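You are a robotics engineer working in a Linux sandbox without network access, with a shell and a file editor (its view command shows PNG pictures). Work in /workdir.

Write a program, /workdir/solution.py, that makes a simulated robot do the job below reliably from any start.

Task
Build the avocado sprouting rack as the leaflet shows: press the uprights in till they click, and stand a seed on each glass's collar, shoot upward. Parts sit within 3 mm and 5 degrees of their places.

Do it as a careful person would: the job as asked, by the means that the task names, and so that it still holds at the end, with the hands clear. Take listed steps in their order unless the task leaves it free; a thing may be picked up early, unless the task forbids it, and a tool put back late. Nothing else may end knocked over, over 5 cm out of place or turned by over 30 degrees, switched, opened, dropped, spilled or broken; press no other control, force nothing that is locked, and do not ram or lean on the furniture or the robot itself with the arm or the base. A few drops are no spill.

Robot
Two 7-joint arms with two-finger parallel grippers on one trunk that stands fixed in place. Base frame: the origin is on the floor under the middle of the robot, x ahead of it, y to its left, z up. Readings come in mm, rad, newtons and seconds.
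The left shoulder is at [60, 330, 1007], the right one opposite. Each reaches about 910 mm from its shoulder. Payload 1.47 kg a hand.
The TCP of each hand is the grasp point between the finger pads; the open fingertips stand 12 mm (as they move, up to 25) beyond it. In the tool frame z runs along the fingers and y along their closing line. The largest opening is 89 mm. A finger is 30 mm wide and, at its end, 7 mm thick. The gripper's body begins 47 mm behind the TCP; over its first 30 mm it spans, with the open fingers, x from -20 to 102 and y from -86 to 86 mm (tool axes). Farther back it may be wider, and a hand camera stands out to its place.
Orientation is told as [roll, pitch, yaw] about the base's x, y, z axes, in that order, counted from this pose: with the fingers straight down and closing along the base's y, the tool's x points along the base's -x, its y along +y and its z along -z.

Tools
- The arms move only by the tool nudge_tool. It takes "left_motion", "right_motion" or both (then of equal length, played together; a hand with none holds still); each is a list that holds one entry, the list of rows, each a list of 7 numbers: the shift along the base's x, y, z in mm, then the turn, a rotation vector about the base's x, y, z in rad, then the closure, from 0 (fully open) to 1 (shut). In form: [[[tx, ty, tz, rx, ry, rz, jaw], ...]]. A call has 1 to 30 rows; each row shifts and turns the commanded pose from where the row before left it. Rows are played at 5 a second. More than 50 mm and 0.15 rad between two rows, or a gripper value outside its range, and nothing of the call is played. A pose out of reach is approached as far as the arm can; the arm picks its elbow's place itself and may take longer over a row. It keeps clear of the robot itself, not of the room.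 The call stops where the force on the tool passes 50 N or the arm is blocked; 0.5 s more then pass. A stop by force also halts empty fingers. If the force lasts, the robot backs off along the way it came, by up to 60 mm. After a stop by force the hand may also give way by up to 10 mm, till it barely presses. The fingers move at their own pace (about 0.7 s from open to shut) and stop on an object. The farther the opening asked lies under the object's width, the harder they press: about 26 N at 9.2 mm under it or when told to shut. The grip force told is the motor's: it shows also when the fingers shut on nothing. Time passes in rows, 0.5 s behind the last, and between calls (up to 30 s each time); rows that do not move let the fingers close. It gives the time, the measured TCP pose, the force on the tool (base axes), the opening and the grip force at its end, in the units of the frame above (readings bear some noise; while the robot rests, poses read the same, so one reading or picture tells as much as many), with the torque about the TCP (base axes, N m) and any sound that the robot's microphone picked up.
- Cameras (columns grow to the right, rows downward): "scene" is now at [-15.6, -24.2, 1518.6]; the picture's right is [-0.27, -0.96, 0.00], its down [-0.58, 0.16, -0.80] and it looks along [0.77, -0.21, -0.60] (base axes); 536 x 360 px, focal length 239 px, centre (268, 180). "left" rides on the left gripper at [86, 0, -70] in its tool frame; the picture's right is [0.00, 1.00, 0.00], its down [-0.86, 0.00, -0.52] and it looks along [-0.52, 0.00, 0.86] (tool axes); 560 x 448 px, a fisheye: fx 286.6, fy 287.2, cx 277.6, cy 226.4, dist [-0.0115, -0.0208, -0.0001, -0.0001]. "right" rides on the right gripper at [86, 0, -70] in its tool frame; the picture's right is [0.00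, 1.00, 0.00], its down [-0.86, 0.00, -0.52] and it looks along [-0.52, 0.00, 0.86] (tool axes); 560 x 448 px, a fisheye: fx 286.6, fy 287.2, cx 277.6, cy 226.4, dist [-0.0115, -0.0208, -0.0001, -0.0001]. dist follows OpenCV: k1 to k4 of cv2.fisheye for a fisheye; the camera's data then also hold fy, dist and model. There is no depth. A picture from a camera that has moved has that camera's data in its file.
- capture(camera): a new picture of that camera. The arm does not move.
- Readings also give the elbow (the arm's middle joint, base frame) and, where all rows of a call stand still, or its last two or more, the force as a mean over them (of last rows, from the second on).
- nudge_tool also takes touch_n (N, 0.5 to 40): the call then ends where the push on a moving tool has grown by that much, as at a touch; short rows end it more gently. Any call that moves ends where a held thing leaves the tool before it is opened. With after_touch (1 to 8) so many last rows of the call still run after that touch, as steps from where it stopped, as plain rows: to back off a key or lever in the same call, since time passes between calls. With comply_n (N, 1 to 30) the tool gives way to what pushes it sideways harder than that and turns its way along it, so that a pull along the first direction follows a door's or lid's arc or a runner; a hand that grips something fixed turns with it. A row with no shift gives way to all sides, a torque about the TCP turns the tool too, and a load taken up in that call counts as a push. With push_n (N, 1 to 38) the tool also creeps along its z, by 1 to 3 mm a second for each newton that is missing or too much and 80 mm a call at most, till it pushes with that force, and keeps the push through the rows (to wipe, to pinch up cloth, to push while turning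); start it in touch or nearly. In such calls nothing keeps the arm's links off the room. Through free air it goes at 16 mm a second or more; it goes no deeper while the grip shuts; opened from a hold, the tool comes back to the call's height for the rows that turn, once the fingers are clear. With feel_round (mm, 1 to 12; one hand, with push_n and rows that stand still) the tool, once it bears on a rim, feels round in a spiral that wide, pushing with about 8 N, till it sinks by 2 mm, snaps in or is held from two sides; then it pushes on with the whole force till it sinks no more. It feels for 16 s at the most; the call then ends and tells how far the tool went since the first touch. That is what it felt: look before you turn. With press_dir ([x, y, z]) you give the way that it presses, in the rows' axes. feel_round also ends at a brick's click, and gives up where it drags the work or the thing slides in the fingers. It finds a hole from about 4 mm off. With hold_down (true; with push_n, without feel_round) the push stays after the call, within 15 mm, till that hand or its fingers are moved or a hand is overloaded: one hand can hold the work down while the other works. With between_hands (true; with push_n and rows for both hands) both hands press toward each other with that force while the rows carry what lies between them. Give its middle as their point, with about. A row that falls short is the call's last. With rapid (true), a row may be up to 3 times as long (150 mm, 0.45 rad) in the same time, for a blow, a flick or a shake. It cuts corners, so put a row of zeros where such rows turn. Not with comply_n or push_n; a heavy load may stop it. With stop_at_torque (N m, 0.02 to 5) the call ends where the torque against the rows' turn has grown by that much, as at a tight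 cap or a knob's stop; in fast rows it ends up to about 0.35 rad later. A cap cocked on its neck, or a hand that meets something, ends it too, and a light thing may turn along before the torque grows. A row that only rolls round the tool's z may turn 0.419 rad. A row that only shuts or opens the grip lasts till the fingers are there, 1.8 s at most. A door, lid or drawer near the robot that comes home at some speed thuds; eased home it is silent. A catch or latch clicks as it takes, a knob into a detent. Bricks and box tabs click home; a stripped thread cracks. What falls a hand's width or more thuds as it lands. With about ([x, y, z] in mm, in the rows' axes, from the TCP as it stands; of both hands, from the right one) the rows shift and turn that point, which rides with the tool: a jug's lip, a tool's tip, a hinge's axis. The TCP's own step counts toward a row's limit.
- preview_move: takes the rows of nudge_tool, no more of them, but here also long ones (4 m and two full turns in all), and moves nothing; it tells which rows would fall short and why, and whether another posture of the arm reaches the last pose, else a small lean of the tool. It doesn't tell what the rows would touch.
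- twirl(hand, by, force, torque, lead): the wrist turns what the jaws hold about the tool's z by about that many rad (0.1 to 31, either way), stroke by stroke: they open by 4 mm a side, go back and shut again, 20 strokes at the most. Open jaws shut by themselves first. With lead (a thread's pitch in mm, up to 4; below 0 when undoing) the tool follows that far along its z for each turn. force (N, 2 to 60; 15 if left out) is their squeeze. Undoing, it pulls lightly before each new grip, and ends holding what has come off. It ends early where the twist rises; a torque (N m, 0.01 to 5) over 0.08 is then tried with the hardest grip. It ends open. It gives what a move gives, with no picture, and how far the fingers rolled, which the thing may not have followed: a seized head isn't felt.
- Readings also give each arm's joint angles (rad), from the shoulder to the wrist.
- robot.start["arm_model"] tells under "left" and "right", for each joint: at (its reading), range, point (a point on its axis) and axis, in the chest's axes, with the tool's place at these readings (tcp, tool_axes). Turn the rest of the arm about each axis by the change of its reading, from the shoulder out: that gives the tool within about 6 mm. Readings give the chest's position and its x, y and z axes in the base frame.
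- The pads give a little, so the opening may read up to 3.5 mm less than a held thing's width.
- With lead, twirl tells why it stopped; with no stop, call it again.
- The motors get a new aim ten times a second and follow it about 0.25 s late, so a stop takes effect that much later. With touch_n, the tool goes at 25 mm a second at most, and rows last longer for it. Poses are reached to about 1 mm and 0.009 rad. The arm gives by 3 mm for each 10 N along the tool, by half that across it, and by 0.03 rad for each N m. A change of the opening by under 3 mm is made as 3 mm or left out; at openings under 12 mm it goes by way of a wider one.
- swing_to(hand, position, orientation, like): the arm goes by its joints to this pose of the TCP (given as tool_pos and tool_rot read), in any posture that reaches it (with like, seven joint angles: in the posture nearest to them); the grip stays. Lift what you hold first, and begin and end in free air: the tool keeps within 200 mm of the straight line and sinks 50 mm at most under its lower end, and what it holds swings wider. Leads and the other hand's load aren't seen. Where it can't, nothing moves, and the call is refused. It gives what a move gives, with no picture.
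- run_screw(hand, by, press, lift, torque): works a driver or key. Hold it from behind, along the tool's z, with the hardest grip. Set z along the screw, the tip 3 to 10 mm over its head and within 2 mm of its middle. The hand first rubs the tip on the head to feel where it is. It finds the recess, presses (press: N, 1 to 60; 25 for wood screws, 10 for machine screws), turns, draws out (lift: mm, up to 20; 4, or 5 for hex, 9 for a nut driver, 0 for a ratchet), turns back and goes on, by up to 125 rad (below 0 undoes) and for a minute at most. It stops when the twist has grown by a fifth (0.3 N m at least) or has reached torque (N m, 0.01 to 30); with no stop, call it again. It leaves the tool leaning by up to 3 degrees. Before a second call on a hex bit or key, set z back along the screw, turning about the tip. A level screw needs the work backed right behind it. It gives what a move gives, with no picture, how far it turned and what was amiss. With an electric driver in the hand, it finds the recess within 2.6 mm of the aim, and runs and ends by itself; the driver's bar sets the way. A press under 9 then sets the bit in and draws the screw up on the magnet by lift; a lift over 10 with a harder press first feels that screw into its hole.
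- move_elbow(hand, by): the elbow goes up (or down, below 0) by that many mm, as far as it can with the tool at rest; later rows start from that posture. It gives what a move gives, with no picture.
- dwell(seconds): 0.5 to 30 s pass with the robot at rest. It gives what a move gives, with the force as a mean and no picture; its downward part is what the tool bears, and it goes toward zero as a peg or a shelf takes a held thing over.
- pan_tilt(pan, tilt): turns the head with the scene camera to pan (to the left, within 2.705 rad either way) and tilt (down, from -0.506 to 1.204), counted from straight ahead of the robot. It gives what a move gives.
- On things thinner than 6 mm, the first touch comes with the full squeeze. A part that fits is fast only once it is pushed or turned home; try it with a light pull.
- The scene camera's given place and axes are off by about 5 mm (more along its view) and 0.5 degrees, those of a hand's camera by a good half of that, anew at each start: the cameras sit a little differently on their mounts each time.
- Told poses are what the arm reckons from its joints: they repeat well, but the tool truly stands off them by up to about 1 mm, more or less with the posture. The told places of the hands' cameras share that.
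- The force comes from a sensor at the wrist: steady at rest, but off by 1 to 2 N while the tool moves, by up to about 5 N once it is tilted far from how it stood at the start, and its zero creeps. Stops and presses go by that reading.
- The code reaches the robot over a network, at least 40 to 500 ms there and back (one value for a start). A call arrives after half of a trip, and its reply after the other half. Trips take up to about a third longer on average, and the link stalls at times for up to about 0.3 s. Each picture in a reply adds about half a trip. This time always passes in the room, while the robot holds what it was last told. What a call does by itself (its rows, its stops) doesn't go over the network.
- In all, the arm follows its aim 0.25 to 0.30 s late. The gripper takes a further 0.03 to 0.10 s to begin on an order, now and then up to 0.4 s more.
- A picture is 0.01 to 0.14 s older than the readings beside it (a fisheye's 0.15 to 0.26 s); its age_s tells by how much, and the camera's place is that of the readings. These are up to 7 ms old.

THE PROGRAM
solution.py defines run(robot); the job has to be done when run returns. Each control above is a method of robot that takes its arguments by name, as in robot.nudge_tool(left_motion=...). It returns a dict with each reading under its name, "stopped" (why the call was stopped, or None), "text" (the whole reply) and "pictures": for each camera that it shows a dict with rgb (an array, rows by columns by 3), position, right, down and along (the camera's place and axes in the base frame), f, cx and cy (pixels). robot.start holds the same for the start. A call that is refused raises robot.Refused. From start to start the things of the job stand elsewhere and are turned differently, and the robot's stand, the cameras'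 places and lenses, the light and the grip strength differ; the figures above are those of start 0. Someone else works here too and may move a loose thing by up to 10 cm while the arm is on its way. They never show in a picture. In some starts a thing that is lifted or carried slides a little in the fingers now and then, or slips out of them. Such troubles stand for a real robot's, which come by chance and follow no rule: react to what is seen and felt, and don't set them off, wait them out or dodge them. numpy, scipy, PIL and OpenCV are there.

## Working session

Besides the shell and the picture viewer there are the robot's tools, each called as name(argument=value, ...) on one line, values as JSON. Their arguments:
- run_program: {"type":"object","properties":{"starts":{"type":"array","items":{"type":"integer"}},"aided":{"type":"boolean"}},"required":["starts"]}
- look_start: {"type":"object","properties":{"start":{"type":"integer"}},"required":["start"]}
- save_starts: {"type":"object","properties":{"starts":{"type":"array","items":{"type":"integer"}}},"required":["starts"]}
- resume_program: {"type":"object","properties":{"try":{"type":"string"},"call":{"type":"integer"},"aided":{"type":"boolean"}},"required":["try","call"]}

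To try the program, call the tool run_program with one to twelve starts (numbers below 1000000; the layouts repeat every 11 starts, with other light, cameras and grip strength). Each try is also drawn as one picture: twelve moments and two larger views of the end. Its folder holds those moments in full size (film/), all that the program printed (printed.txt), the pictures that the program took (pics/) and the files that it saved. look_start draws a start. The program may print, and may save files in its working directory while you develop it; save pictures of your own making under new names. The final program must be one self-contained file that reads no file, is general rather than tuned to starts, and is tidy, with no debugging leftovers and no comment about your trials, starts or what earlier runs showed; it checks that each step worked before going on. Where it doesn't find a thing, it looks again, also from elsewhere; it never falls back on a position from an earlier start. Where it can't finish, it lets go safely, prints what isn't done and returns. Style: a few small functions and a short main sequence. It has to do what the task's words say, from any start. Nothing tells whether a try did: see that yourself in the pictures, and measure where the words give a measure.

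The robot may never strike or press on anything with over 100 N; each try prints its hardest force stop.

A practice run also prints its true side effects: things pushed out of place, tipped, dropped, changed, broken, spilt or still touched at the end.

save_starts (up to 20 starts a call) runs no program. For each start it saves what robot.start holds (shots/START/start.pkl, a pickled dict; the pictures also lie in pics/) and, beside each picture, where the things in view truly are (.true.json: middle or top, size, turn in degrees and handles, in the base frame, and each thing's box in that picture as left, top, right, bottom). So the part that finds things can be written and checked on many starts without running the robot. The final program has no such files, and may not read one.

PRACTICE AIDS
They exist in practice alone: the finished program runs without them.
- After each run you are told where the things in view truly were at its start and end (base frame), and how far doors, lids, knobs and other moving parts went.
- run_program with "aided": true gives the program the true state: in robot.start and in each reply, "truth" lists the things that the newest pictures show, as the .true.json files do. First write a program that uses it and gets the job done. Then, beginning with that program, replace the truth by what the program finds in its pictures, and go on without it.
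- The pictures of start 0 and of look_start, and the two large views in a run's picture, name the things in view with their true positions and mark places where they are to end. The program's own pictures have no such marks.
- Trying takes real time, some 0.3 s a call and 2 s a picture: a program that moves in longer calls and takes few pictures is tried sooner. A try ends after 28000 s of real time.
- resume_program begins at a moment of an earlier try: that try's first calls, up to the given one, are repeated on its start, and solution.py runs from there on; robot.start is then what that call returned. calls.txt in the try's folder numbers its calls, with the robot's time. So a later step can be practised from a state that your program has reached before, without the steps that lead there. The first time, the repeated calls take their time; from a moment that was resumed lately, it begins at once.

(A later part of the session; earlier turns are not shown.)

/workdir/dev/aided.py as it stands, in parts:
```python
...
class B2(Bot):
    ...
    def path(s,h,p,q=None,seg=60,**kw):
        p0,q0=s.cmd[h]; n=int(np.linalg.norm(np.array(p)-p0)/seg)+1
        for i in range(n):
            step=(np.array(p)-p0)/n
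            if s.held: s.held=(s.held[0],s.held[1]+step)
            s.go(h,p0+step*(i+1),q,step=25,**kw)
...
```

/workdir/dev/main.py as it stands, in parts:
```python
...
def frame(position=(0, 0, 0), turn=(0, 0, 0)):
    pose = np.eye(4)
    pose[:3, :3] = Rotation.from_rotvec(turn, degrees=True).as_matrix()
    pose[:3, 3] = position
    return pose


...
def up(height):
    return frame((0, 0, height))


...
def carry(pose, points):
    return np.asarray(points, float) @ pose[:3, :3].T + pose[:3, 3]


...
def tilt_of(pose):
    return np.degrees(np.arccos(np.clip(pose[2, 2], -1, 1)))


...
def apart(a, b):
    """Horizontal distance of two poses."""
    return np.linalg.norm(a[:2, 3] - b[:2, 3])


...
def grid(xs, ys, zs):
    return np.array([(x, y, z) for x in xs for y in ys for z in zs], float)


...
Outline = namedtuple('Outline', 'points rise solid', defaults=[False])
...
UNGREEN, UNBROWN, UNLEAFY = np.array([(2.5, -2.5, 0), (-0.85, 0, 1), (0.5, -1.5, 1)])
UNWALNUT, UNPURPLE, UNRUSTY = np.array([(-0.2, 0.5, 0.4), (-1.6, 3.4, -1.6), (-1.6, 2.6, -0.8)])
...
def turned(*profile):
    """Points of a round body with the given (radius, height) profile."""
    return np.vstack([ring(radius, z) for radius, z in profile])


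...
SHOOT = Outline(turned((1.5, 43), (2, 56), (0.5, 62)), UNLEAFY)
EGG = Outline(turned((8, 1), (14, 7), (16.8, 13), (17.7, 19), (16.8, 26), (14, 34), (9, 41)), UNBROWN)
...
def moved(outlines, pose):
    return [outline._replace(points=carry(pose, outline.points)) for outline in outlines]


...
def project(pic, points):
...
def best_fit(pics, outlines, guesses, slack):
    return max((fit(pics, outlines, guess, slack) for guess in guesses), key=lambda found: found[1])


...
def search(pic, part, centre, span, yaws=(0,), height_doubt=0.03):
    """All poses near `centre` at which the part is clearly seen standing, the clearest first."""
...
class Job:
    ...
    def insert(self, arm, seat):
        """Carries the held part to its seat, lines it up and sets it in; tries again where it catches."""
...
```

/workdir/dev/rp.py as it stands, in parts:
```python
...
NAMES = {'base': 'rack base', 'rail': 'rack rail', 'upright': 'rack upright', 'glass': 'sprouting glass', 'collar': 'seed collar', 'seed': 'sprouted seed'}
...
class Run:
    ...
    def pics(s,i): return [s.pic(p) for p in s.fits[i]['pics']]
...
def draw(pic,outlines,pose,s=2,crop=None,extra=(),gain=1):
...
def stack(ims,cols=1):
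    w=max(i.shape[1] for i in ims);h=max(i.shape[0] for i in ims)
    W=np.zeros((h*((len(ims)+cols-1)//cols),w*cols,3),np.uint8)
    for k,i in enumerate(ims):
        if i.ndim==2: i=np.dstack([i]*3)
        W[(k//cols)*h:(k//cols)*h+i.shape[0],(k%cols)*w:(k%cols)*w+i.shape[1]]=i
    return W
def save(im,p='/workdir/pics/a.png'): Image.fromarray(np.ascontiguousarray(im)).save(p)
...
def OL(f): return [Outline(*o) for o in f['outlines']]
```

```bash
cd /workdir; echo slides; grep -h "^MEASURE" runs/02*/log.txt | python3 -c "
import sys,re
import numpy as np
for l in sys.stdin:
    m=re.search(r'MEASURE (\w+) (\S+) (?:err \[(.*?)\] tilt (\S+))?.*slid \[(.*?)\] \[(.*?)\]',l)
    if not m: continue
    s=np.array(m[5].split(),float); r=np.array(m[6].split(),float)
    if np.linalg.norm(s)>3.5 or np.linalg.norm(r)>4: print(m[1],m[2],s,r,'err',m[3],m[4])
"; echo seeds; for f in runs/02*/log.txt; do grep -E "^(LOWER|SEATED seed)" $f | grep -B1 "^SEATED seed" | grep -v "^--" | paste - - | sed -E 's/LOWER (\w+) (\S+) \[.*\] err (\[[^]]*\]) tilt (\S+) .*SEATED seed (\S+) .*err (\[[^]]*\]) tilt 0.0\/([0-9]+).*/\2 \3 \4 -> \5 \6 T\7/' ; done | awk '{printf "%s ; ", $0} NR%2==0{print ""}' | cut -c1-200
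```

```text
slides
glass 0.86 [ 0.2  0.3 -4.5] [-0.3  0.2  0. ] err -0.1 -0.1 -1.  0.5/1
upright 0.98 [-0.9  0.1 -3.5] [-0.  -3.6  0.1] err -1.2  0.4  1.9 3.7/4
upright 0.93 [3.1 0.2 3.3] [0.1 1.6 0.2] err  0.4 -0.7  1.7 1.4/0
seed 0.68 [-1.3  0.6 -5.4] [ 0.  -7.1  0. ] err -2.3 -1.3 -6.4 7.2/0
seed 0.73 [-0.8  0.2 -2.8] [-0.1 -4.1  0. ] err -0.6 -1.1 -4.2 4.1/1
seed 0.72 [-0.3  0.  -1.6] [-0.3 -4.   0. ] err -0.6 -0.6 -3.1 3.9/0
upright 0.94 [ 1.1 -0.6  3.4] [-0.2  0.3 -0.2] err -0.1  0.1  1.9 0.3/0
upright 0.83 [1.3 0.5 3.5] [ 0.1 -0.3  0.3] err -0.3 -0.   0.7 0.2/0
seed 0.75 [-1.1 -0.1 -1.4] [-0.  -4.3 -0. ] err -1.4 -0.1 -3.3 4.5/0
seed 0.72 [-0.7 -0.8 -1.3] [ 0.2 -6.  -0. ] err -1.4  0.1 -2.9 6.1/0
seed 0.80 [-0.4 -0.8 -2.4] [ 0.4 -5.4 -0. ] err -1.1 -1.2 -3.8 5.6/1
rail 0.85 [ 0.7  0.5 -6.1] [0.  0.1 0.1] err  1.  -0.3 -0.3 0.2/0
upright 0.97 [-1.4  0.7 -7.2] [ 0.  -5.4  0.3] err -0.8 -0.7  1.4 5.4/4
upright 0.92 [-1.8  0.9 -6.7] [ 0.2 -8.1  0.3] err -2.3  1.   0.7 8.3/9
upright 0.81 [ 1.2  0.1 -3.5] [ 0.1 -1.1  0.2] err 0.6 0.2 1.1 1.1/2
upright 0.82 [2.1 0.8 2.7] [0.2 1.6 0.3] err  0.3 -0.9  1.5 0.1/1
upright 0.82 [2.1 0.8 2.7] [0.2 1.2 0.3] err -0.3 -1.4  2.3 0.5/2
upright 0.81 [ 1.3  0.8 -3.7] [ 0.1 -0.4  0.3] err -0.4 -1.5  1.9 1.9/3
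upright 0.82 [ 1.4  0.8 -3.8] [ 0.1 -0.5  0.4] err -0.3 -0.6  1.8 0.3/1
seed 0.66 [-1.5  1.3 -2.7] [-0.3 -4.1 -0.1] err -1.5 -0.4 -3.6 4.1/0
upright 0.84 [3.6 0.4 2.4] [0.2 1.5 0.2] err  0.2 -0.3  2.4 1.6/1
upright 0.84 [4.2 0.4 2. ] [0.2 0.9 0.2] err 0.3 0.2 1.9 0.6/1
upright 0.83 [4.4 0.5 2. ] [0.2 1.1 0.2] err 0.3 0.2 1.4 0.3/1
upright 0.83 [4.3 0.3 1.8] [0.1 1.2 0.2] err  0.7 -0.2  1.1 0.1/1
glass 0.93 [ 0.   0.4 -4.1] [ 0.   0.7 -0. ] err -0.2 -0.  -1.7 0.8/1
seed 0.69 [-2.4  0.  -4.3] [-0.  -6.2 -0. ] err -2.4 -0.6 -4.5 6.3/0
seed 0.71 [-1.2 -0.1 -2.4] [ 0.3 -5.5 -0. ] err -1.2 -0.5 -2.9 5.6/0
seed 0.72 [ 0.1  0.3 -0.6] [ 0.1 -4.7 -0. ] err -0.2 -0.8 -1.8 4.6/0
upright 0.83 [ 2.3  0.  -2.8] [-0.1 -1.5  0.2] err 1.3 0.4 2.4 1.3/2
glass 0.87 [-0.3  0.1 -6.2] [-0.3  0.9  0. ] err -0.2 -0.  -1.1 0.7/1
seed 0.68 [-1.7 -0.2 -2.7] [-0.  -8.4 -0. ] err -1.6  0.3 -2.8 8.4/0
upright 0.85 [3.2 0.2 1.5] [0.1 0.2 0.1] err -0.9  1.3  0.9 0.3/0
upright 0.85 [ 1.9 -0.   3.3] [0.  0.4 0.1] err -0.4 -0.1  0.3 0.6/0
seed 0.68 [-0.9  0.1 -1.9] [ 0.1 -7.6 -0. ] err -1.7 -0.1 -4.5 7.6/1
seed 0.71 [-0.7 -0.3 -1.7] [ 0.2 -5.4 -0. ] err -0.7 -1.1 -1.9 5.5/0
upright 0.83 [1.3 0.2 3.3] [0.  0.4 0.1] err 0.6 0.3 1.4 0.5/0
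glass 0.91 [ 1.3 -0.8 -5.3] [-0.3  1.2  0. ] err -0.2  0.6 -0.7 1.1/1
seed 0.69 [-1.  -0.  -2.1] [-0.1 -5.4  0. ] err -1.1 -0.3 -3.4 5.5/1
seeds
8.7 [0.8 0.2 0.4] 0.2/3 -> 0.99 [ 1.2 -0.2 -0.3] T0 ; 9.7 [ 0.4 -0.1  0.4] 0.2/3 -> 0.94 [ 0.9 -0.  -0.3] T0 ; 
8.3 [ 0.1  0.2 -1. ] 0.3/3 -> 0.90 [-0.3  0.1 -0.3] T0 ; 7.8 [-0.2 -0.1 -1.5] 0.3/3 -> 0.96 [-1.7 -0.  -0.3] T0 ; 
8.4 [-0.7  0.1 -1.7] 0.1/1 -> 1.00 [ 0.1 -0.9 -1. ] T0 ; 2.0 [-3.7 -1.4 -6. ] 0.3/7 -> 0.92 [-0.6 -1.  -1. ] T0 ; 
7.8 [-0.4 -0.4 -2.2] 0.2/3 -> 1.00 [-0.8 -0.8 -1. ] T0 ; 6.0 [-1.3 -1.  -4.1] 0.2/4 -> 0.78 [-1.4 -0.2 -1. ] T0 ; 
9.2 [ 0.1  0.6 -0.9] 0.1/2 -> 1.00 [ 0.3  0.8 -1.1] T0 ; 9.1 [-0.2 -0.3 -1.1] 0.0/3 -> 1.00 [ 0.8  0.5 -1.1] T0 ; 
9.0 [-0.2 -0.4 -1.1] 0.1/3 -> 0.91 [-1.6  1.2 -1.1] T0 ; 9.2 [-0.5 -0.4 -1.9] 0.1/3 -> 1.00 [ 0.5 -0.2 -1.1] T0 ; 
7.3 [-1.2 -0.4 -3.7] 0.2/4 -> 0.99 [-1.1 -0.1 -1. ] T0 ; 8.8 [-0.4  0.7 -2.2] 0.2/3 -> 0.94 [-0.7  0.5 -1. ] T0 ; 
8.7 [ 0.3  0.4 -1.3] 0.2/2 -> 0.99 [ 0.3  1.1 -1. ] T0 ; 9.7 [ 0.  -0.  -1.3] 0.1/2 -> 1.00 [ 0.5  0.8 -1. ] T0 ; 
7.6 [-0.7 -0.4 -3.2] 0.2/4 -> 0.97 [-1.1 -0.  -1.8] T0 ; 7.6 [-1.6 -0.5 -3.2] 0.1/4 -> 1.00 [-1.6  0.9 -1.8] T0 ; 
8.3 [-2.   0.1 -3.5] 0.3/6 -> 0.89 [ 0.3  0.7 -1.8] T0 ; 6.4 [-1.4 -0.9 -4.4] 0.5/5 -> 1.00 [ 1.  -0.2 -1.8] T0 ; 
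7.6 [ 0.1 -0.8 -1.3] 0.2/2 -> 1.00 [-0.4 -1.3 -0.8] T0 ; 8.9 [ 1.2 -0.7 -0.9] 0.2/3 -> 0.98 [ 1.8 -0.7 -0.8] T0 ; 
8.7 [ 0.3 -0.8 -2.1] 0.3/2 -> 0.99 [-0.4 -0.8 -0.8] T0 ; 8.3 [-0.2 -1.  -1.5] 0.3/2 -> 1.00 [-0.5 -0.9 -0.8] T0 ; 
6.2 [-2.1 -1.3 -3.4] 0.1/4 -> 0.69 [-1.6  0.1 -0.6] T0 ; 3.8 [-2.9 -0.8 -4.3] 0.1/6 -> 1.00 [-0.5 -0.  -0.1] T0 ; 
6.8 [-0.1 -0.  -1.3] 0.2/3 -> 0.97 [-0.5  0.5 -0.1] T0 ; 5.8 [-1.2 -0.5 -2.3] 0.1/6 -> 0.93 [-0.6  1.8 -0.1] T0 ; 
6.2 [-0.1  0.  -1.9] 0.2/3 -> 0.98 [ 1.5  1.1 -0.1] T0 ; 9.9 [-0.5 -0.2 -0.4] 0.4/2 -> 0.98 [ 0.3 -0.6 -3.3] T15 ; 
8.7 [ 1.4  0.5 -0.7] 0.3/2 -> 0.99 [ 0.1  0.7 -1.5] T8 ; 9.3 [ 0.1 -0.1 -0.2] 0.2/3 -> 0.96 [ 0.7 -0.3 -0.5] T0 ; 
8.7 [-0.6  0.3 -0.8] 0.1/3 -> 0.97 [-0.9 -1.2 -0.5] T0 ; 8.1 [-0.1  0.2 -1.3] 0.3/4 -> 0.92 [ 0.3 -0.6 -0.5] T0 ; 
4.6 [-2.6  0.2 -2.3] 0.2/9 -> 0.94 [0.7 0.3 0.1] T0 ; 6.4 [ 0.2  1.2 -2.1] 0.1/3 -> 0.91 [ 0.4  1.7 -0.6] T0 ; 
8.0 [-3.1 -0.6 -4.3] 0.2/8 -> 0.80 [-0.2 -0.8 -2.3] T0 ; 5.8 [-0.8 -0.3 -2.5] 0.2/5 -> 0.62 [-0.7 -0.9 -0.3] T0 ; 
7.3 [ 0.2 -0.2 -1.3] 0.3/3 -> 1.00 [ 0.4  0.4 -0.6] T0 ; 6.1 [-0.6 -0.6 -2.5] 0.2/4 -> 0.96 [-1.8 -0.2 -0.6] T0 ; 
8.4 [-0.3  0.4 -1.2] 0.2/3 -> 0.97 [ 0.4 -1.2 -0.6] T0 ; 5.7 [-1.2 -0.4 -2.9] 0.1/5 -> 0.81 [ 0.5 -0.2 -0.6] T0 ; 
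7.8 [ 0.5  0.8 -2. ] 0.3/3 -> 0.92 [ 0.1  0.3 -0.8] T0 ; 
```

```bash
cd /workdir; grep -h -A1 "=== seed" runs/02[0-4]*/log.txt | grep PLAN | awk '{print $2,$4}' | sort | uniq -c; cat > /tmp/t7.py <<'E'
import sys; sys.path.insert(0,'/workdir/dev')
from rp import *
ims=[]
for run in ('029_start28','029_start27'):
    r=Run(run)
    for i,f in enumerate(r.fits):
        if f['part']=='seed' and f['who'] in('measure','check_seated'):
            p=r.pics(i)[0]; pose=f['guess']; c=carry(pose,(0,0,10 if f['who']=='measure' else 30)); u,v=project(p,c).astype(int); R=75 if f['who']=='measure' else 50
            ol=OL(f) if f['who']=='measure' else [EGG,SHOOT]
            im=draw(p,ol,pose,3 if R==75 else 4,(u-R,v-R,u+R,v+R)); ims.append(cv2.resize(im,(300,300),interpolation=cv2.INTER_AREA))
save(stack(ims,5))
E
python3 /tmp/t7.py
```

```text
      4 right 10
      2 right 12
      3 right 14
      2 right 16
      7 right 18
      4 right 20
      2 right 22
```

View /workdir/pics/a.png

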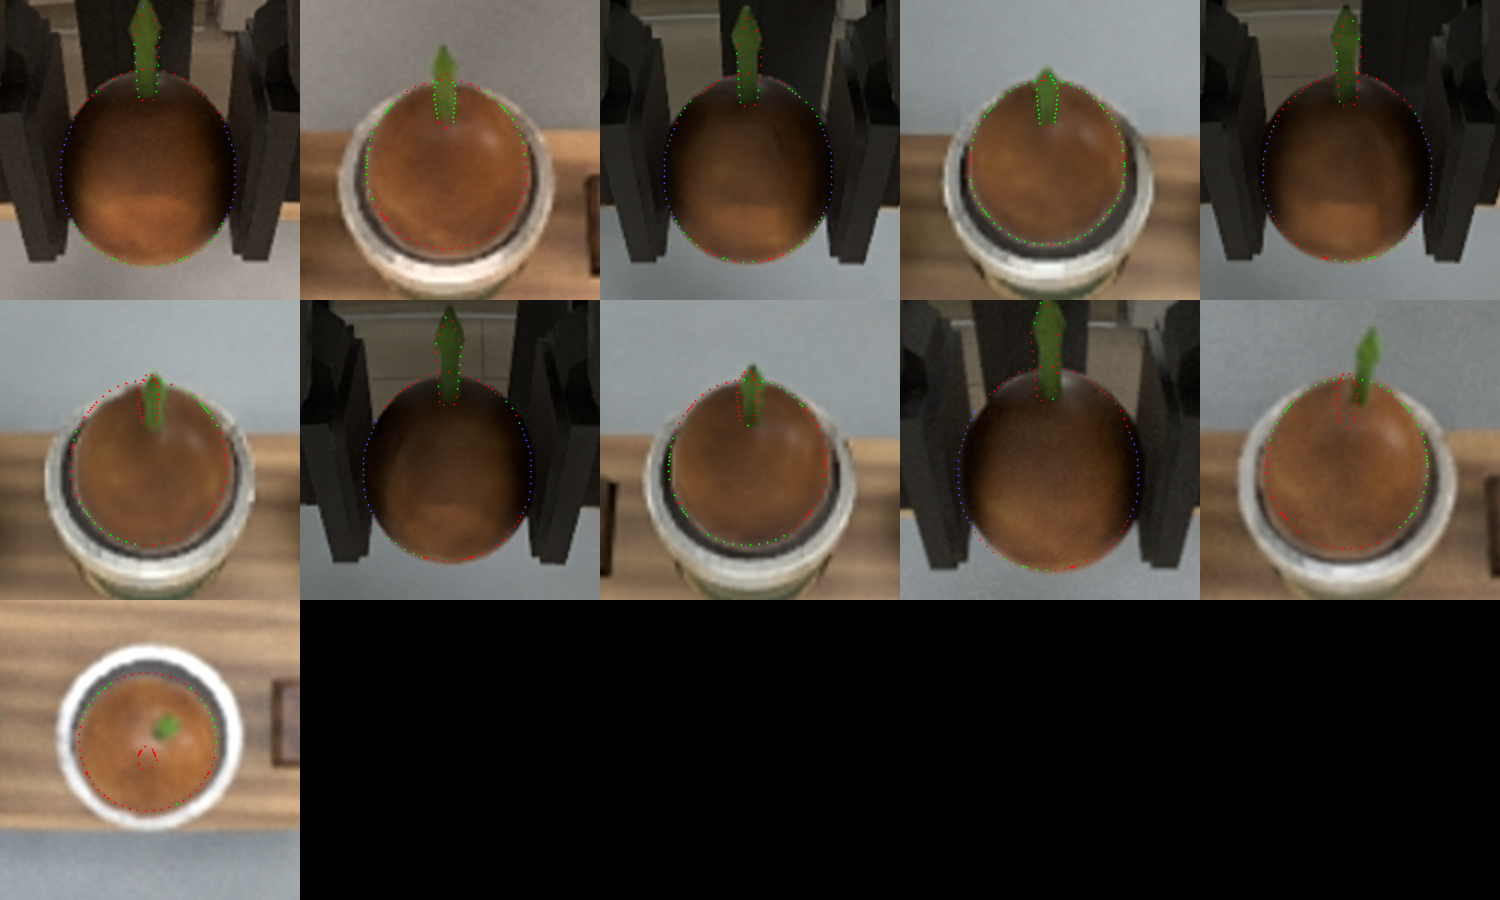

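```bash
cd /workdir; for s in 29 32 34; do grep -vE "^    fit" runs/029_start$s/log.txt | grep -B14 -A12 "not where it was" | grep -E "LOWER|SOUGHT|PRINT" | cut -c1-200; grep SOUGHT runs/029_start$s/log.txt; done; grep -vE "^    fit" runs/029_start32/log.txt | awk '/^  \.32[2-9] |^  \.33[0-9] /' | cut -c1-220
cat > solution.py <<'E'
import numpy as np
def run(robot):
    for lean in (40,50,60,70,90):
      for z in (1012,):
        for yaw in (-0.49,):
            from scipy.spatial.transform import Rotation as R
            M=(R.from_euler('z',yaw)*R.from_euler('y',-np.radians(lean))*R.from_euler('z',np.pi)).as_euler('xyz')
            try:
                r=robot.swing_to(hand='left',position=[570,55,z],orientation=M.tolist(),like=[0,0,0,1.9,0,1.3,0]); print(lean,r['left_joint angles'])
                robot.swing_to(hand='left',position=[400,470,1020],orientation=(R.from_euler('y',-np.radians(10))*R.from_euler('z',np.pi)).as_euler('xyz').tolist(),like=[0,0,0,1.9,0,1.3,0])
            except robot.Refused as e: print(lean,e)
    print(robot.start['arm_model']['left']['range'] if 'arm_model' in robot.start else '')
E
```

```text
PRINT Trying again: the seed is not where it was seen.
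SOUGHT seed call 341 cpu 138 err [-0.6  0.1 -0.8] tilt 0.8/0 true [611.0, 137.0, 785.0] yaw 95.0
SOUGHT seed call 341 cpu 138 err [-0.6  0.1 -0.8] tilt 0.8/0 true [611.0, 137.0, 785.0] yaw 95.0
PRINT Trying again: the seed is not where it was seen.
SOUGHT seed call 346 cpu 135 err [ 0.5 -0.8  0.7] tilt 92.4/95 true [555.0, 125.0, 771.0] yaw 0.0
SOUGHT seed call 346 cpu 135 err [ 0.5 -0.8  0.7] tilt 92.4/95 true [555.0, 125.0, 771.0] yaw 0.0
PRINT Trying again: the seed is not where it was seen.
SOUGHT seed call 463 cpu 192 err [ 0.4  0.2 -2.3] tilt 1.0/0 true [599.0, 34.0, 785.0] yaw 58.0
SOUGHT seed call 463 cpu 192 err [ 0.4  0.2 -2.3] tilt 1.0/0 true [599.0, 34.0, 785.0] yaw 58.0
  .322 689.5 l n10 d[ -0.   -0.  -49.1] touch -> [585.4, 51.4, 797.4] F[-0.6, -0.9, -0.8] w35.3 j[0.25, 0.515, 0.241, 1.976, -0.262, 0.414, 0.192] 
  .323 690.7 l n3 d[ 0.  0. -0.]  -> [585.1, 51.3, 797.4] F[-0.2, -0.7, -0.8] w35.3 j[0.269, 0.511, 0.222, 1.979, -0.279, 0.408, 0.218] 
  .324 692.9 l n12 d[  0.    0.  -23.2] touch -> [585.5, 51.2, 785.3] F[-0.3, -0.2, -0.2] w35.3 j[0.278, 0.538, 0.209, 1.979, -0.29, 0.384, 0.227] ["stopped in row 8 (left hand): the force on the tool changed by as much 
  .325 693.9 l n1 d[0. 0. 0.]  -> [585.4, 51.3, 785.2] F[0.0, -0.2, -0.6] w46.0 j[0.278, 0.538, 0.209, 1.979, -0.29, 0.384, 0.227] 
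  .326 695.3 l n4 d[ 0.  0. 77.]  -> [585.0, 50.8, 861.9] F[-0.7, -0.7, -0.5] w46.0 j[0.232, 0.386, 0.274, 1.958, -0.211, 0.553, 0.166] 
  .327 697.3 l n7 d[ -0.2   0.2 149.4]  -> [585.0, 51.3, 1011.3] F[-0.3, -1.2, -0.1] w46.0 j[0.202, 0.209, 0.318, 1.747, -0.098, 0.932, 0.082] 
  .328 swing_to [-0.443, -0.506, 0.009, 2.407, 0.091, 1.084, -0.468] 
  .329 710.5 l n4 d[ 0.   0.  -8.3]  -> [400.4, 470.1, 1012.0] F[-0.2, -0.4, -0.4] w46.0 j[-0.442, -0.501, 0.009, 2.426, 0.089, 1.059, -0.469] 
  .330 swing_to [-0.442, -0.506, 0.009, 2.405, 0.089, 1.084, -0.468] 
  .331 swing_to [0.147, 0.223, 0.384, 1.735, -0.112, 0.939, 0.087] 
  .332 714.4 l n3 d[ -0.5   1.3 -19. ]  -> [584.7, 50.4, 992.4] F[-0.3, -0.5, -0.6] w54.0 j[0.148, 0.23, 0.377, 1.778, -0.122, 0.894, 0.099] 
  .333 721.0 l n30 d[   0.1   -0.3 -147.4] touch -> [584.7, 50.1, 845.7] F[-0.2, -0.3, -0.4] w54.0 j[0.243, 0.419, 0.26, 1.96, -0.213, 0.527, 0.168] 
  .334 722.5 l n5 d[  0.   -0.1 -24.6] touch -> [585.1, 50.4, 821.4] F[0.0, -0.4, -0.4] w54.0 j[0.255, 0.464, 0.243, 1.969, -0.236, 0.471, 0.185] 
  .335 723.8 l n3 d[0. 0. 0.]  -> [585.0, 50.4, 821.6] F[-0.4, -0.6, -0.3] w54.0 j[0.255, 0.463, 0.243, 1.969, -0.236, 0.471, 0.185] 
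  .337 724.7 l n1 d[0. 0. 0.]  -> [585.0, 50.4, 821.6] F[-0.3, -0.3, -0.3] w54.0 j[0.255, 0.464, 0.243, 1.969, -0.234, 0.471, 0.185] 
  .338 726.1 l n4 d[ 0.  0. 77.]  -> [585.1, 50.3, 898.6] F[-0.4, -0.6, -0.5] w54.0 j[0.223, 0.33, 0.288, 1.922, -0.162, 0.646, 0.131] 
  .339 727.9 l n6 d[ -0.1   1.  113.8]  -> [584.8, 50.9, 1012.5] F[-0.3, -0.7, -0.9] w54.0 j[0.208, 0.209, 0.311, 1.742, -0.093, 0.939, 0.079] 
```

resume_program(try="runs/029_start32", call=2)

```text
start 32: the program ran to its end; ended at 36 s after 10 calls; force stops 0; side effects: none; picture: runs/030_start32/film.png
truly, at the start (base frame, mm): rack base middle [704.0, -57.0, 764.0], turned -87.0 degrees; sprouting glass middle [687.0, 183.0, 806.0], turned -87.0 degrees; sprouting glass middle [683.0, 262.0, 806.0], turned -87.0 degrees; sprouting glass middle [767.0, 186.0, 806.0], turned -87.0 degrees; sprouting glass middle [763.0, 266.0, 806.0], turned -87.0 degrees; rack rail middle [594.0, -62.0, 760.0], turned -87.0 degrees; seed collar middle [605.0, -297.0, 763.0], turned -87.0 degrees; sprouted seed middle [761.0, -289.0, 785.0], turned -87.0 degrees; seed collar middle [609.0, -382.0, 763.0], turned -87.0 degrees; sprouted seed middle [764.0, -359.0, 785.0], turned -37.0 degrees; seed collar middle [687.0, -293.0, 763.0], turned -87.0 degrees; sprouted seed middle [829.0, -286.0, 785.0], turned 13.0 degrees; seed collar middle [691.0, -378.0, 763.0], turned -87.0 degrees; sprouted seed middle [832.0, -356.0, 785.0], turned 63.0 degrees; rack upright middle [586.0, 250.0, 800.0], turned -87.0 degrees; rack upright middle [589.0, 186.0, 800.0], turned -87.0 degrees
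truly, at the end (base frame, mm): rack base middle [704.0, -57.0, 764.0], turned -87.0 degrees; sprouting glass middle [687.0, 183.0, 806.0], turned -87.0 degrees; sprouting glass middle [683.0, 262.0, 806.0], turned -87.0 degrees; sprouting glass middle [767.0, 186.0, 806.0], turned -87.0 degrees; sprouting glass middle [763.0, 266.0, 806.0], turned -87.0 degrees; rack rail middle [594.0, -62.0, 760.0], turned -87.0 degrees; seed collar middle [605.0, -297.0, 763.0], turned -87.0 degrees; sprouted seed middle [761.0, -289.0, 785.0], turned -87.0 degrees; seed collar middle [609.0, -382.0, 763.0], turned -87.0 degrees; sprouted seed middle [764.0, -359.0, 785.0], turned -37.0 degrees; seed collar middle [687.0, -293.0, 763.0], turned -87.0 degrees; sprouted seed middle [829.0, -286.0, 785.0], turned 13.0 degrees; seed collar middle [691.0, -378.0, 763.0], turned -87.0 degrees; sprouted seed middle [832.0, -356.0, 785.0], turned 63.0 degrees; rack upright middle [586.0, 250.0, 800.0], turned -87.0 degrees; rack upright middle [589.0, 186.0, 800.0], turned -87.0 degrees
40 [0.463, -0.028, 0.031, 2.26, -0.026, 0.213, 0.031]
50 [-0.244, -0.033, 0.796, 2.374, 0.358, -0.082, -0.297]
60 [0.51, 0.033, -0.002, 2.47, 0.045, -0.408, -0.033]
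70 [0.552, 0.133, -0.054, 2.512, 0.005, -0.719, 0.002]
<frozen runpy>:88: UserWarning: Gimbal lock detected. Setting third angle to zero since it is not possible to uniquely determine all angles.
90 [1.587, 1.246, -1.422, 2.449, -0.012, -1.325, 1.218]
[[-3.05433, 3.05433], [-2.02458, 2.05949], [-3.05433, 3.05433], [-0.05236, 3.15905], [-3.05433, 3.05433], [-1.65806, 3.10669], [-3.05433, 3.05433]]
```

```bash
cd /workdir; sed -n 356,363p runs/029_start32/calls.txt; grep -n -i "refus" runs/029_start32/calls.txt | head; cat > solution.py <<'E'
import numpy as np
def run(robot):
    for lean in (56,58,60,62,64):
      for z in (1012,):
        for yaw in (-0.49,):
            from scipy.spatial.transform import Rotation as R
            M=(R.from_euler('z',yaw)*R.from_euler('y',-np.radians(lean))*R.from_euler('z',np.pi)).as_euler('xyz')
            try:
                r=robot.swing_to(hand='left',position=[587+(lean-60)*3,48,z],orientation=M.tolist(),like=[0,0,0,1.9,0,1.3,0]); print(lean,r['left_joint angles'])
                robot.swing_to(hand='left',position=[400,470,1020],orientation=(R.from_euler('y',-np.radians(10))*R.from_euler('z',np.pi)).as_euler('xyz').tolist(),like=[0,0,0,1.9,0,1.3,0])
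            except robot.Refused as e: print(lean,e)
E
```

```text
356 796.3 s nudge_tool
357 797.9 s nudge_tool
358 800.3 s nudge_tool
359 804.2 s swing_to
360 810.9 s nudge_tool
361 817.5 s nudge_tool
362 824.1 s nudge_tool
363 830.7 s nudge_tool
```

resume_program(try="runs/029_start32", call=359)

```text
start 32: the program ran to its end; ended at 805 s after 5 calls; force stops 0; side effects: sr seed3 is still touched; picture: runs/031_start32/film.png
truly, at the start (base frame, mm): rack base middle [704.0, -57.0, 764.0], turned -87.0 degrees; sprouting glass middle [687.0, 183.0, 806.0], turned -87.0 degrees; sprouting glass middle [683.0, 262.0, 806.0], turned -87.0 degrees; sprouting glass middle [767.0, 186.0, 806.0], turned -87.0 degrees; sprouting glass middle [763.0, 266.0, 806.0], turned -87.0 degrees; rack rail middle [594.0, -62.0, 760.0], turned -87.0 degrees; seed collar middle [605.0, -297.0, 763.0], turned -87.0 degrees; sprouted seed middle [761.0, -289.0, 785.0], turned -87.0 degrees; seed collar middle [609.0, -382.0, 763.0], turned -87.0 degrees; sprouted seed middle [764.0, -359.0, 785.0], turned -37.0 degrees; seed collar middle [687.0, -293.0, 763.0], turned -87.0 degrees; sprouted seed middle [829.0, -286.0, 785.0], turned 13.0 degrees; seed collar middle [691.0, -378.0, 763.0], turned -87.0 degrees; sprouted seed middle [832.0, -356.0, 785.0], turned 63.0 degrees; rack upright middle [586.0, 250.0, 800.0], turned -87.0 degrees; rack upright middle [589.0, 186.0, 800.0], turned -87.0 degrees
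truly, at the end (base frame, mm): rack base middle [704.0, -57.0, 764.0], turned -87.0 degrees; sprouting glass middle [698.0, 49.0, 813.0], turned -124.0 degrees; sprouting glass middle [709.0, -160.0, 813.0], turned -117.0 degrees; sprouting glass middle [703.0, -21.0, 813.0], turned -104.0 degrees; sprouting glass middle [706.0, -90.0, 813.0], turned -114.0 degrees; rack rail middle [704.0, -56.0, 830.0], turned -87.0 degrees; seed collar middle [698.0, 49.0, 867.0], turned -54.0 degrees; sprouted seed middle [761.0, -289.0, 785.0], turned -87.0 degrees; seed collar middle [706.0, -91.0, 867.0], turned -25.0 degrees; sprouted seed middle [764.0, -359.0, 785.0], turned -37.0 degrees; seed collar middle [709.0, -160.0, 867.0], turned -74.0 degrees; sprouted seed middle [698.0, 49.0, 894.0], turned 84.0 degrees; seed collar middle [703.0, -21.0, 867.0], turned -34.0 degrees; sprouted seed middle [415.0, 469.0, 1010.0], turned -16.0 degrees; rack upright middle [696.0, 93.0, 803.0], turned -87.0 degrees; rack upright middle [711.0, -206.0, 803.0], turned -87.0 degrees
56 it found no way there; nothing moved
58 it found no way there; nothing moved
60 it found no way there; nothing moved
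62 it found no way there; nothing moved
64 it found no way there; nothing moved
```

```bash
cd /workdir; cat > solution.py <<'E'
import numpy as np
from scipy.spatial.transform import Rotation as R
def run(robot):
    def sw(p,yaw,lean,like=True):
        M=(R.from_euler('z',yaw)*R.from_euler('y',-np.radians(lean))*R.from_euler('z',np.pi)).as_euler('xyz')
        try:
            r=robot.swing_to(hand='left',position=p,orientation=M.tolist(),**(dict(like=[0,0,0,1.9,0,1.3,0]) if like else {})); 
            if p[1]!=470: print(p,yaw,lean,like,r['left_joint angles'])
            return True
        except robot.Refused as e: print(p,yaw,lean,like,e)
    home=([400,470,1020],0,10)
    for a in (([587,48,1012],-0.49,10),([587,48,1012],-0.49,30),([587,48,1012],-0.49,45),([587,48,1012],-0.49,60,False),([587,48,1060],-0.49,60),([587,48,960],-0.49,60),([587,200,1012],-0.24,60),([587,48,1012],-0.49,75),([587,48,1012],-0.49,89)):
        if sw(*a): sw(*home)
    sw([587,48,1012],-0.49,10); sw([587,48,1012],-0.49,60); sw([587,48,1012],-0.49,80)
E
```

```text
(no output)
```

resume_program(try="runs/029_start32", call=359)

```text
start 32: the program ran to its end; ended at 845 s after 18 calls; force stops 0; side effects: sr seed3 is still touched; picture: runs/032_start32/film.png
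truly, at the start (base frame, mm): rack base middle [704.0, -57.0, 764.0], turned -87.0 degrees; sprouting glass middle [687.0, 183.0, 806.0], turned -87.0 degrees; sprouting glass middle [683.0, 262.0, 806.0], turned -87.0 degrees; sprouting glass middle [767.0, 186.0, 806.0], turned -87.0 degrees; sprouting glass middle [763.0, 266.0, 806.0], turned -87.0 degrees; rack rail middle [594.0, -62.0, 760.0], turned -87.0 degrees; seed collar middle [605.0, -297.0, 763.0], turned -87.0 degrees; sprouted seed middle [761.0, -289.0, 785.0], turned -87.0 degrees; seed collar middle [609.0, -382.0, 763.0], turned -87.0 degrees; sprouted seed middle [764.0, -359.0, 785.0], turned -37.0 degrees; seed collar middle [687.0, -293.0, 763.0], turned -87.0 degrees; sprouted seed middle [829.0, -286.0, 785.0], turned 13.0 degrees; seed collar middle [691.0, -378.0, 763.0], turned -87.0 degrees; sprouted seed middle [832.0, -356.0, 785.0], turned 63.0 degrees; rack upright middle [586.0, 250.0, 800.0], turned -87.0 degrees; rack upright middle [589.0, 186.0, 800.0], turned -87.0 degrees
truly, at the end (base frame, mm): rack base middle [704.0, -57.0, 764.0], turned -87.0 degrees; sprouting glass middle [698.0, 49.0, 813.0], turned -124.0 degrees; sprouting glass middle [709.0, -160.0, 813.0], turned -117.0 degrees; sprouting glass middle [703.0, -21.0, 813.0], turned -104.0 degrees; sprouting glass middle [706.0, -90.0, 813.0], turned -114.0 degrees; rack rail middle [704.0, -56.0, 830.0], turned -87.0 degrees; seed collar middle [698.0, 49.0, 867.0], turned -54.0 degrees; sprouted seed middle [761.0, -289.0, 785.0], turned -87.0 degrees; seed collar middle [706.0, -91.0, 867.0], turned -25.0 degrees; sprouted seed middle [764.0, -359.0, 785.0], turned -37.0 degrees; seed collar middle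 [709.0, -160.0, 867.0], turned -74.0 degrees; sprouted seed middle [698.0, 49.0, 894.0], turned 84.0 degrees; seed collar middle [703.0, -21.0, 867.0], turned -34.0 degrees; sprouted seed middle [598.0, 41.0, 1023.0], turned -31.0 degrees; rack upright middle [696.0, 93.0, 803.0], turned -87.0 degrees; rack upright middle [711.0, -206.0, 803.0], turned -87.0 degrees
[587, 48, 1012] -0.49 10 True [0.279, 0.286, 0.248, 1.606, -0.079, 1.084, 0.051]
[587, 48, 1012] -0.49 30 True [0.346, 0.08, 0.148, 2.025, -0.021, 0.515, 0.017]
[587, 48, 1012] -0.49 45 True [0.396, 0.03, 0.093, 2.251, -0.042, 0.077, 0.042]
[587, 48, 1012] -0.49 60 False it found no way there; nothing moved
[587, 48, 1060] -0.49 60 True [0.918, -0.019, -0.386, 2.356, 0.183, -0.244, -0.166]
[587, 48, 960] -0.49 60 True it found no way there; nothing moved
[587, 200, 1012] -0.24 60 True [0.271, -0.077, -0.024, 2.599, 0.009, -0.429, -0.009]
[587, 48, 1012] -0.49 75 True it found no way there; nothing moved
[587, 48, 1012] -0.49 89 True [2.559, -1.459, -1.6, 2.375, 0.045, -1.3, -1.466]
[587, 48, 1012] -0.49 10 True [0.267, 0.284, 0.26, 1.613, -0.089, 1.082, 0.056]
[587, 48, 1012] -0.49 60 True [0.456, 0.084, 0.04, 2.407, 0.012, -0.4, -0.009]
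[587, 48, 1012] -0.49 80 True [1.59, 1.21, -1.557, 2.375, -0.335, -1.206, 1.353]
```

```bash
cd /workdir; cat > /tmp/t8.py <<'E'
import sys; sys.path.insert(0,'/workdir/dev')
from rp import *
SH=Outline(turned((1.5,43),(2.4,55),(0.4,62)),UNLEAFY)
for run in sorted(glob.glob('/workdir/runs/02[0129]*')):
    try: r=Run(run.split('/')[-1])
    except Exception as e: continue
    for i,f in enumerate(r.fits):
        if f['part']=='seed' and f['who']=='check_seated':
            p=r.pics(i); goal=f['guess']; T=min([t for t in f['truth'] if t['name']==NAMES['seed']],key=lambda t:np.linalg.norm(t['centre']-carry(goal,(0,0,31))))
            out=[]
            for ol in ([EGG,SH],[EGG._replace(rise=UNRUSTY),SH]):
                o=moved(ol,up(-19)); G=[goal@up(19)@frame(turn=t) for t in grid((-10,0,10),(-10,0,10),[0])]
                s,sh=best_fit(p,o,G,(3,3,0.7,6,6,0.01)); out.append(f'{sh:.2f} t{tilt_of(s):4.1f} d{apart(s,goal):.1f} e{np.linalg.norm((carry(s,(0,0,12))-T["centre"])[:2]):.1f}')
            print(run[-11:],T['tilt'],' | '.join(out),flush=True)
E
python3 /tmp/t8.py | paste - - | cut -c1-200
```

```text
029_start25 0 0.72 t 1.2 d1.6 e0.3 | 0.66 t11.8 d3.8 e0.4	029_start26 0 0.81 t 3.5 d3.2 e1.9 | 0.67 t 9.0 d4.0 e1.6
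029_start26 0 0.95 t 2.4 d0.9 e0.8 | 0.90 t 2.2 d1.0 e0.8	029_start26 0 0.98 t 1.0 d1.5 e1.1 | 0.72 t 4.1 d3.3 e2.3
029_start26 0 0.91 t 1.6 d0.9 e1.1 | 0.81 t 0.8 d0.9 e1.0	029_start26 0 0.98 t 0.8 d0.6 e1.2 | 0.90 t 0.3 d0.7 e1.2
029_start27 15 0.83 t19.4 d2.9 e0.6 | 0.72 t21.2 d3.5 e0.5	029_start27 15 0.99 t15.8 d1.2 e1.6 | 0.85 t17.0 d1.5 e1.6
029_start28 8 0.98 t 9.2 d1.8 e0.9 | 0.92 t 8.7 d1.5 e0.9	029_start28 0 0.94 t 1.0 d0.4 e0.3 | 0.82 t 0.8 d0.5 e0.4
029_start28 0 0.98 t 1.2 d1.5 e0.3 | 0.70 t 5.3 d3.9 e1.3	029_start28 0 0.95 t 1.6 d1.1 e0.5 | 0.64 t 6.4 d3.2 e2.4
029_start29 0 0.91 t 1.5 d0.8 e1.3 | 0.81 t 0.4 d0.5 e1.1	029_start30 0 0.89 t 1.7 d0.7 e1.8 | 0.76 t 5.2 d3.0 e3.3
029_start32 0 0.88 t 1.2 d1.4 e0.6 | 0.74 t10.4 d3.5 e1.0	029_start33 0 0.87 t 1.1 d1.4 e0.2 | 0.74 t 5.7 d3.9 e1.6
029_start35 0 0.95 t 0.6 d1.1 e0.7 | 0.60 t18.0 d3.5 e1.1	029_start35 0 0.95 t 2.8 d1.3 e0.5 | 0.81 t 3.4 d1.5 e0.5
029_start35 0 0.96 t 1.2 d1.6 e0.8 | 0.70 t 5.3 d4.1 e1.4	029_start35 0 0.96 t 0.4 d1.3 e0.1 | 0.70 t 4.1 d2.5 e1.2
029_start35 0 0.76 t 0.4 d0.9 e0.4 | 0.71 t 0.7 d1.1 e0.5	029_start36 0 0.91 t 0.7 d0.4 e0.6 | 0.68 t 5.1 d3.3 e2.5
```

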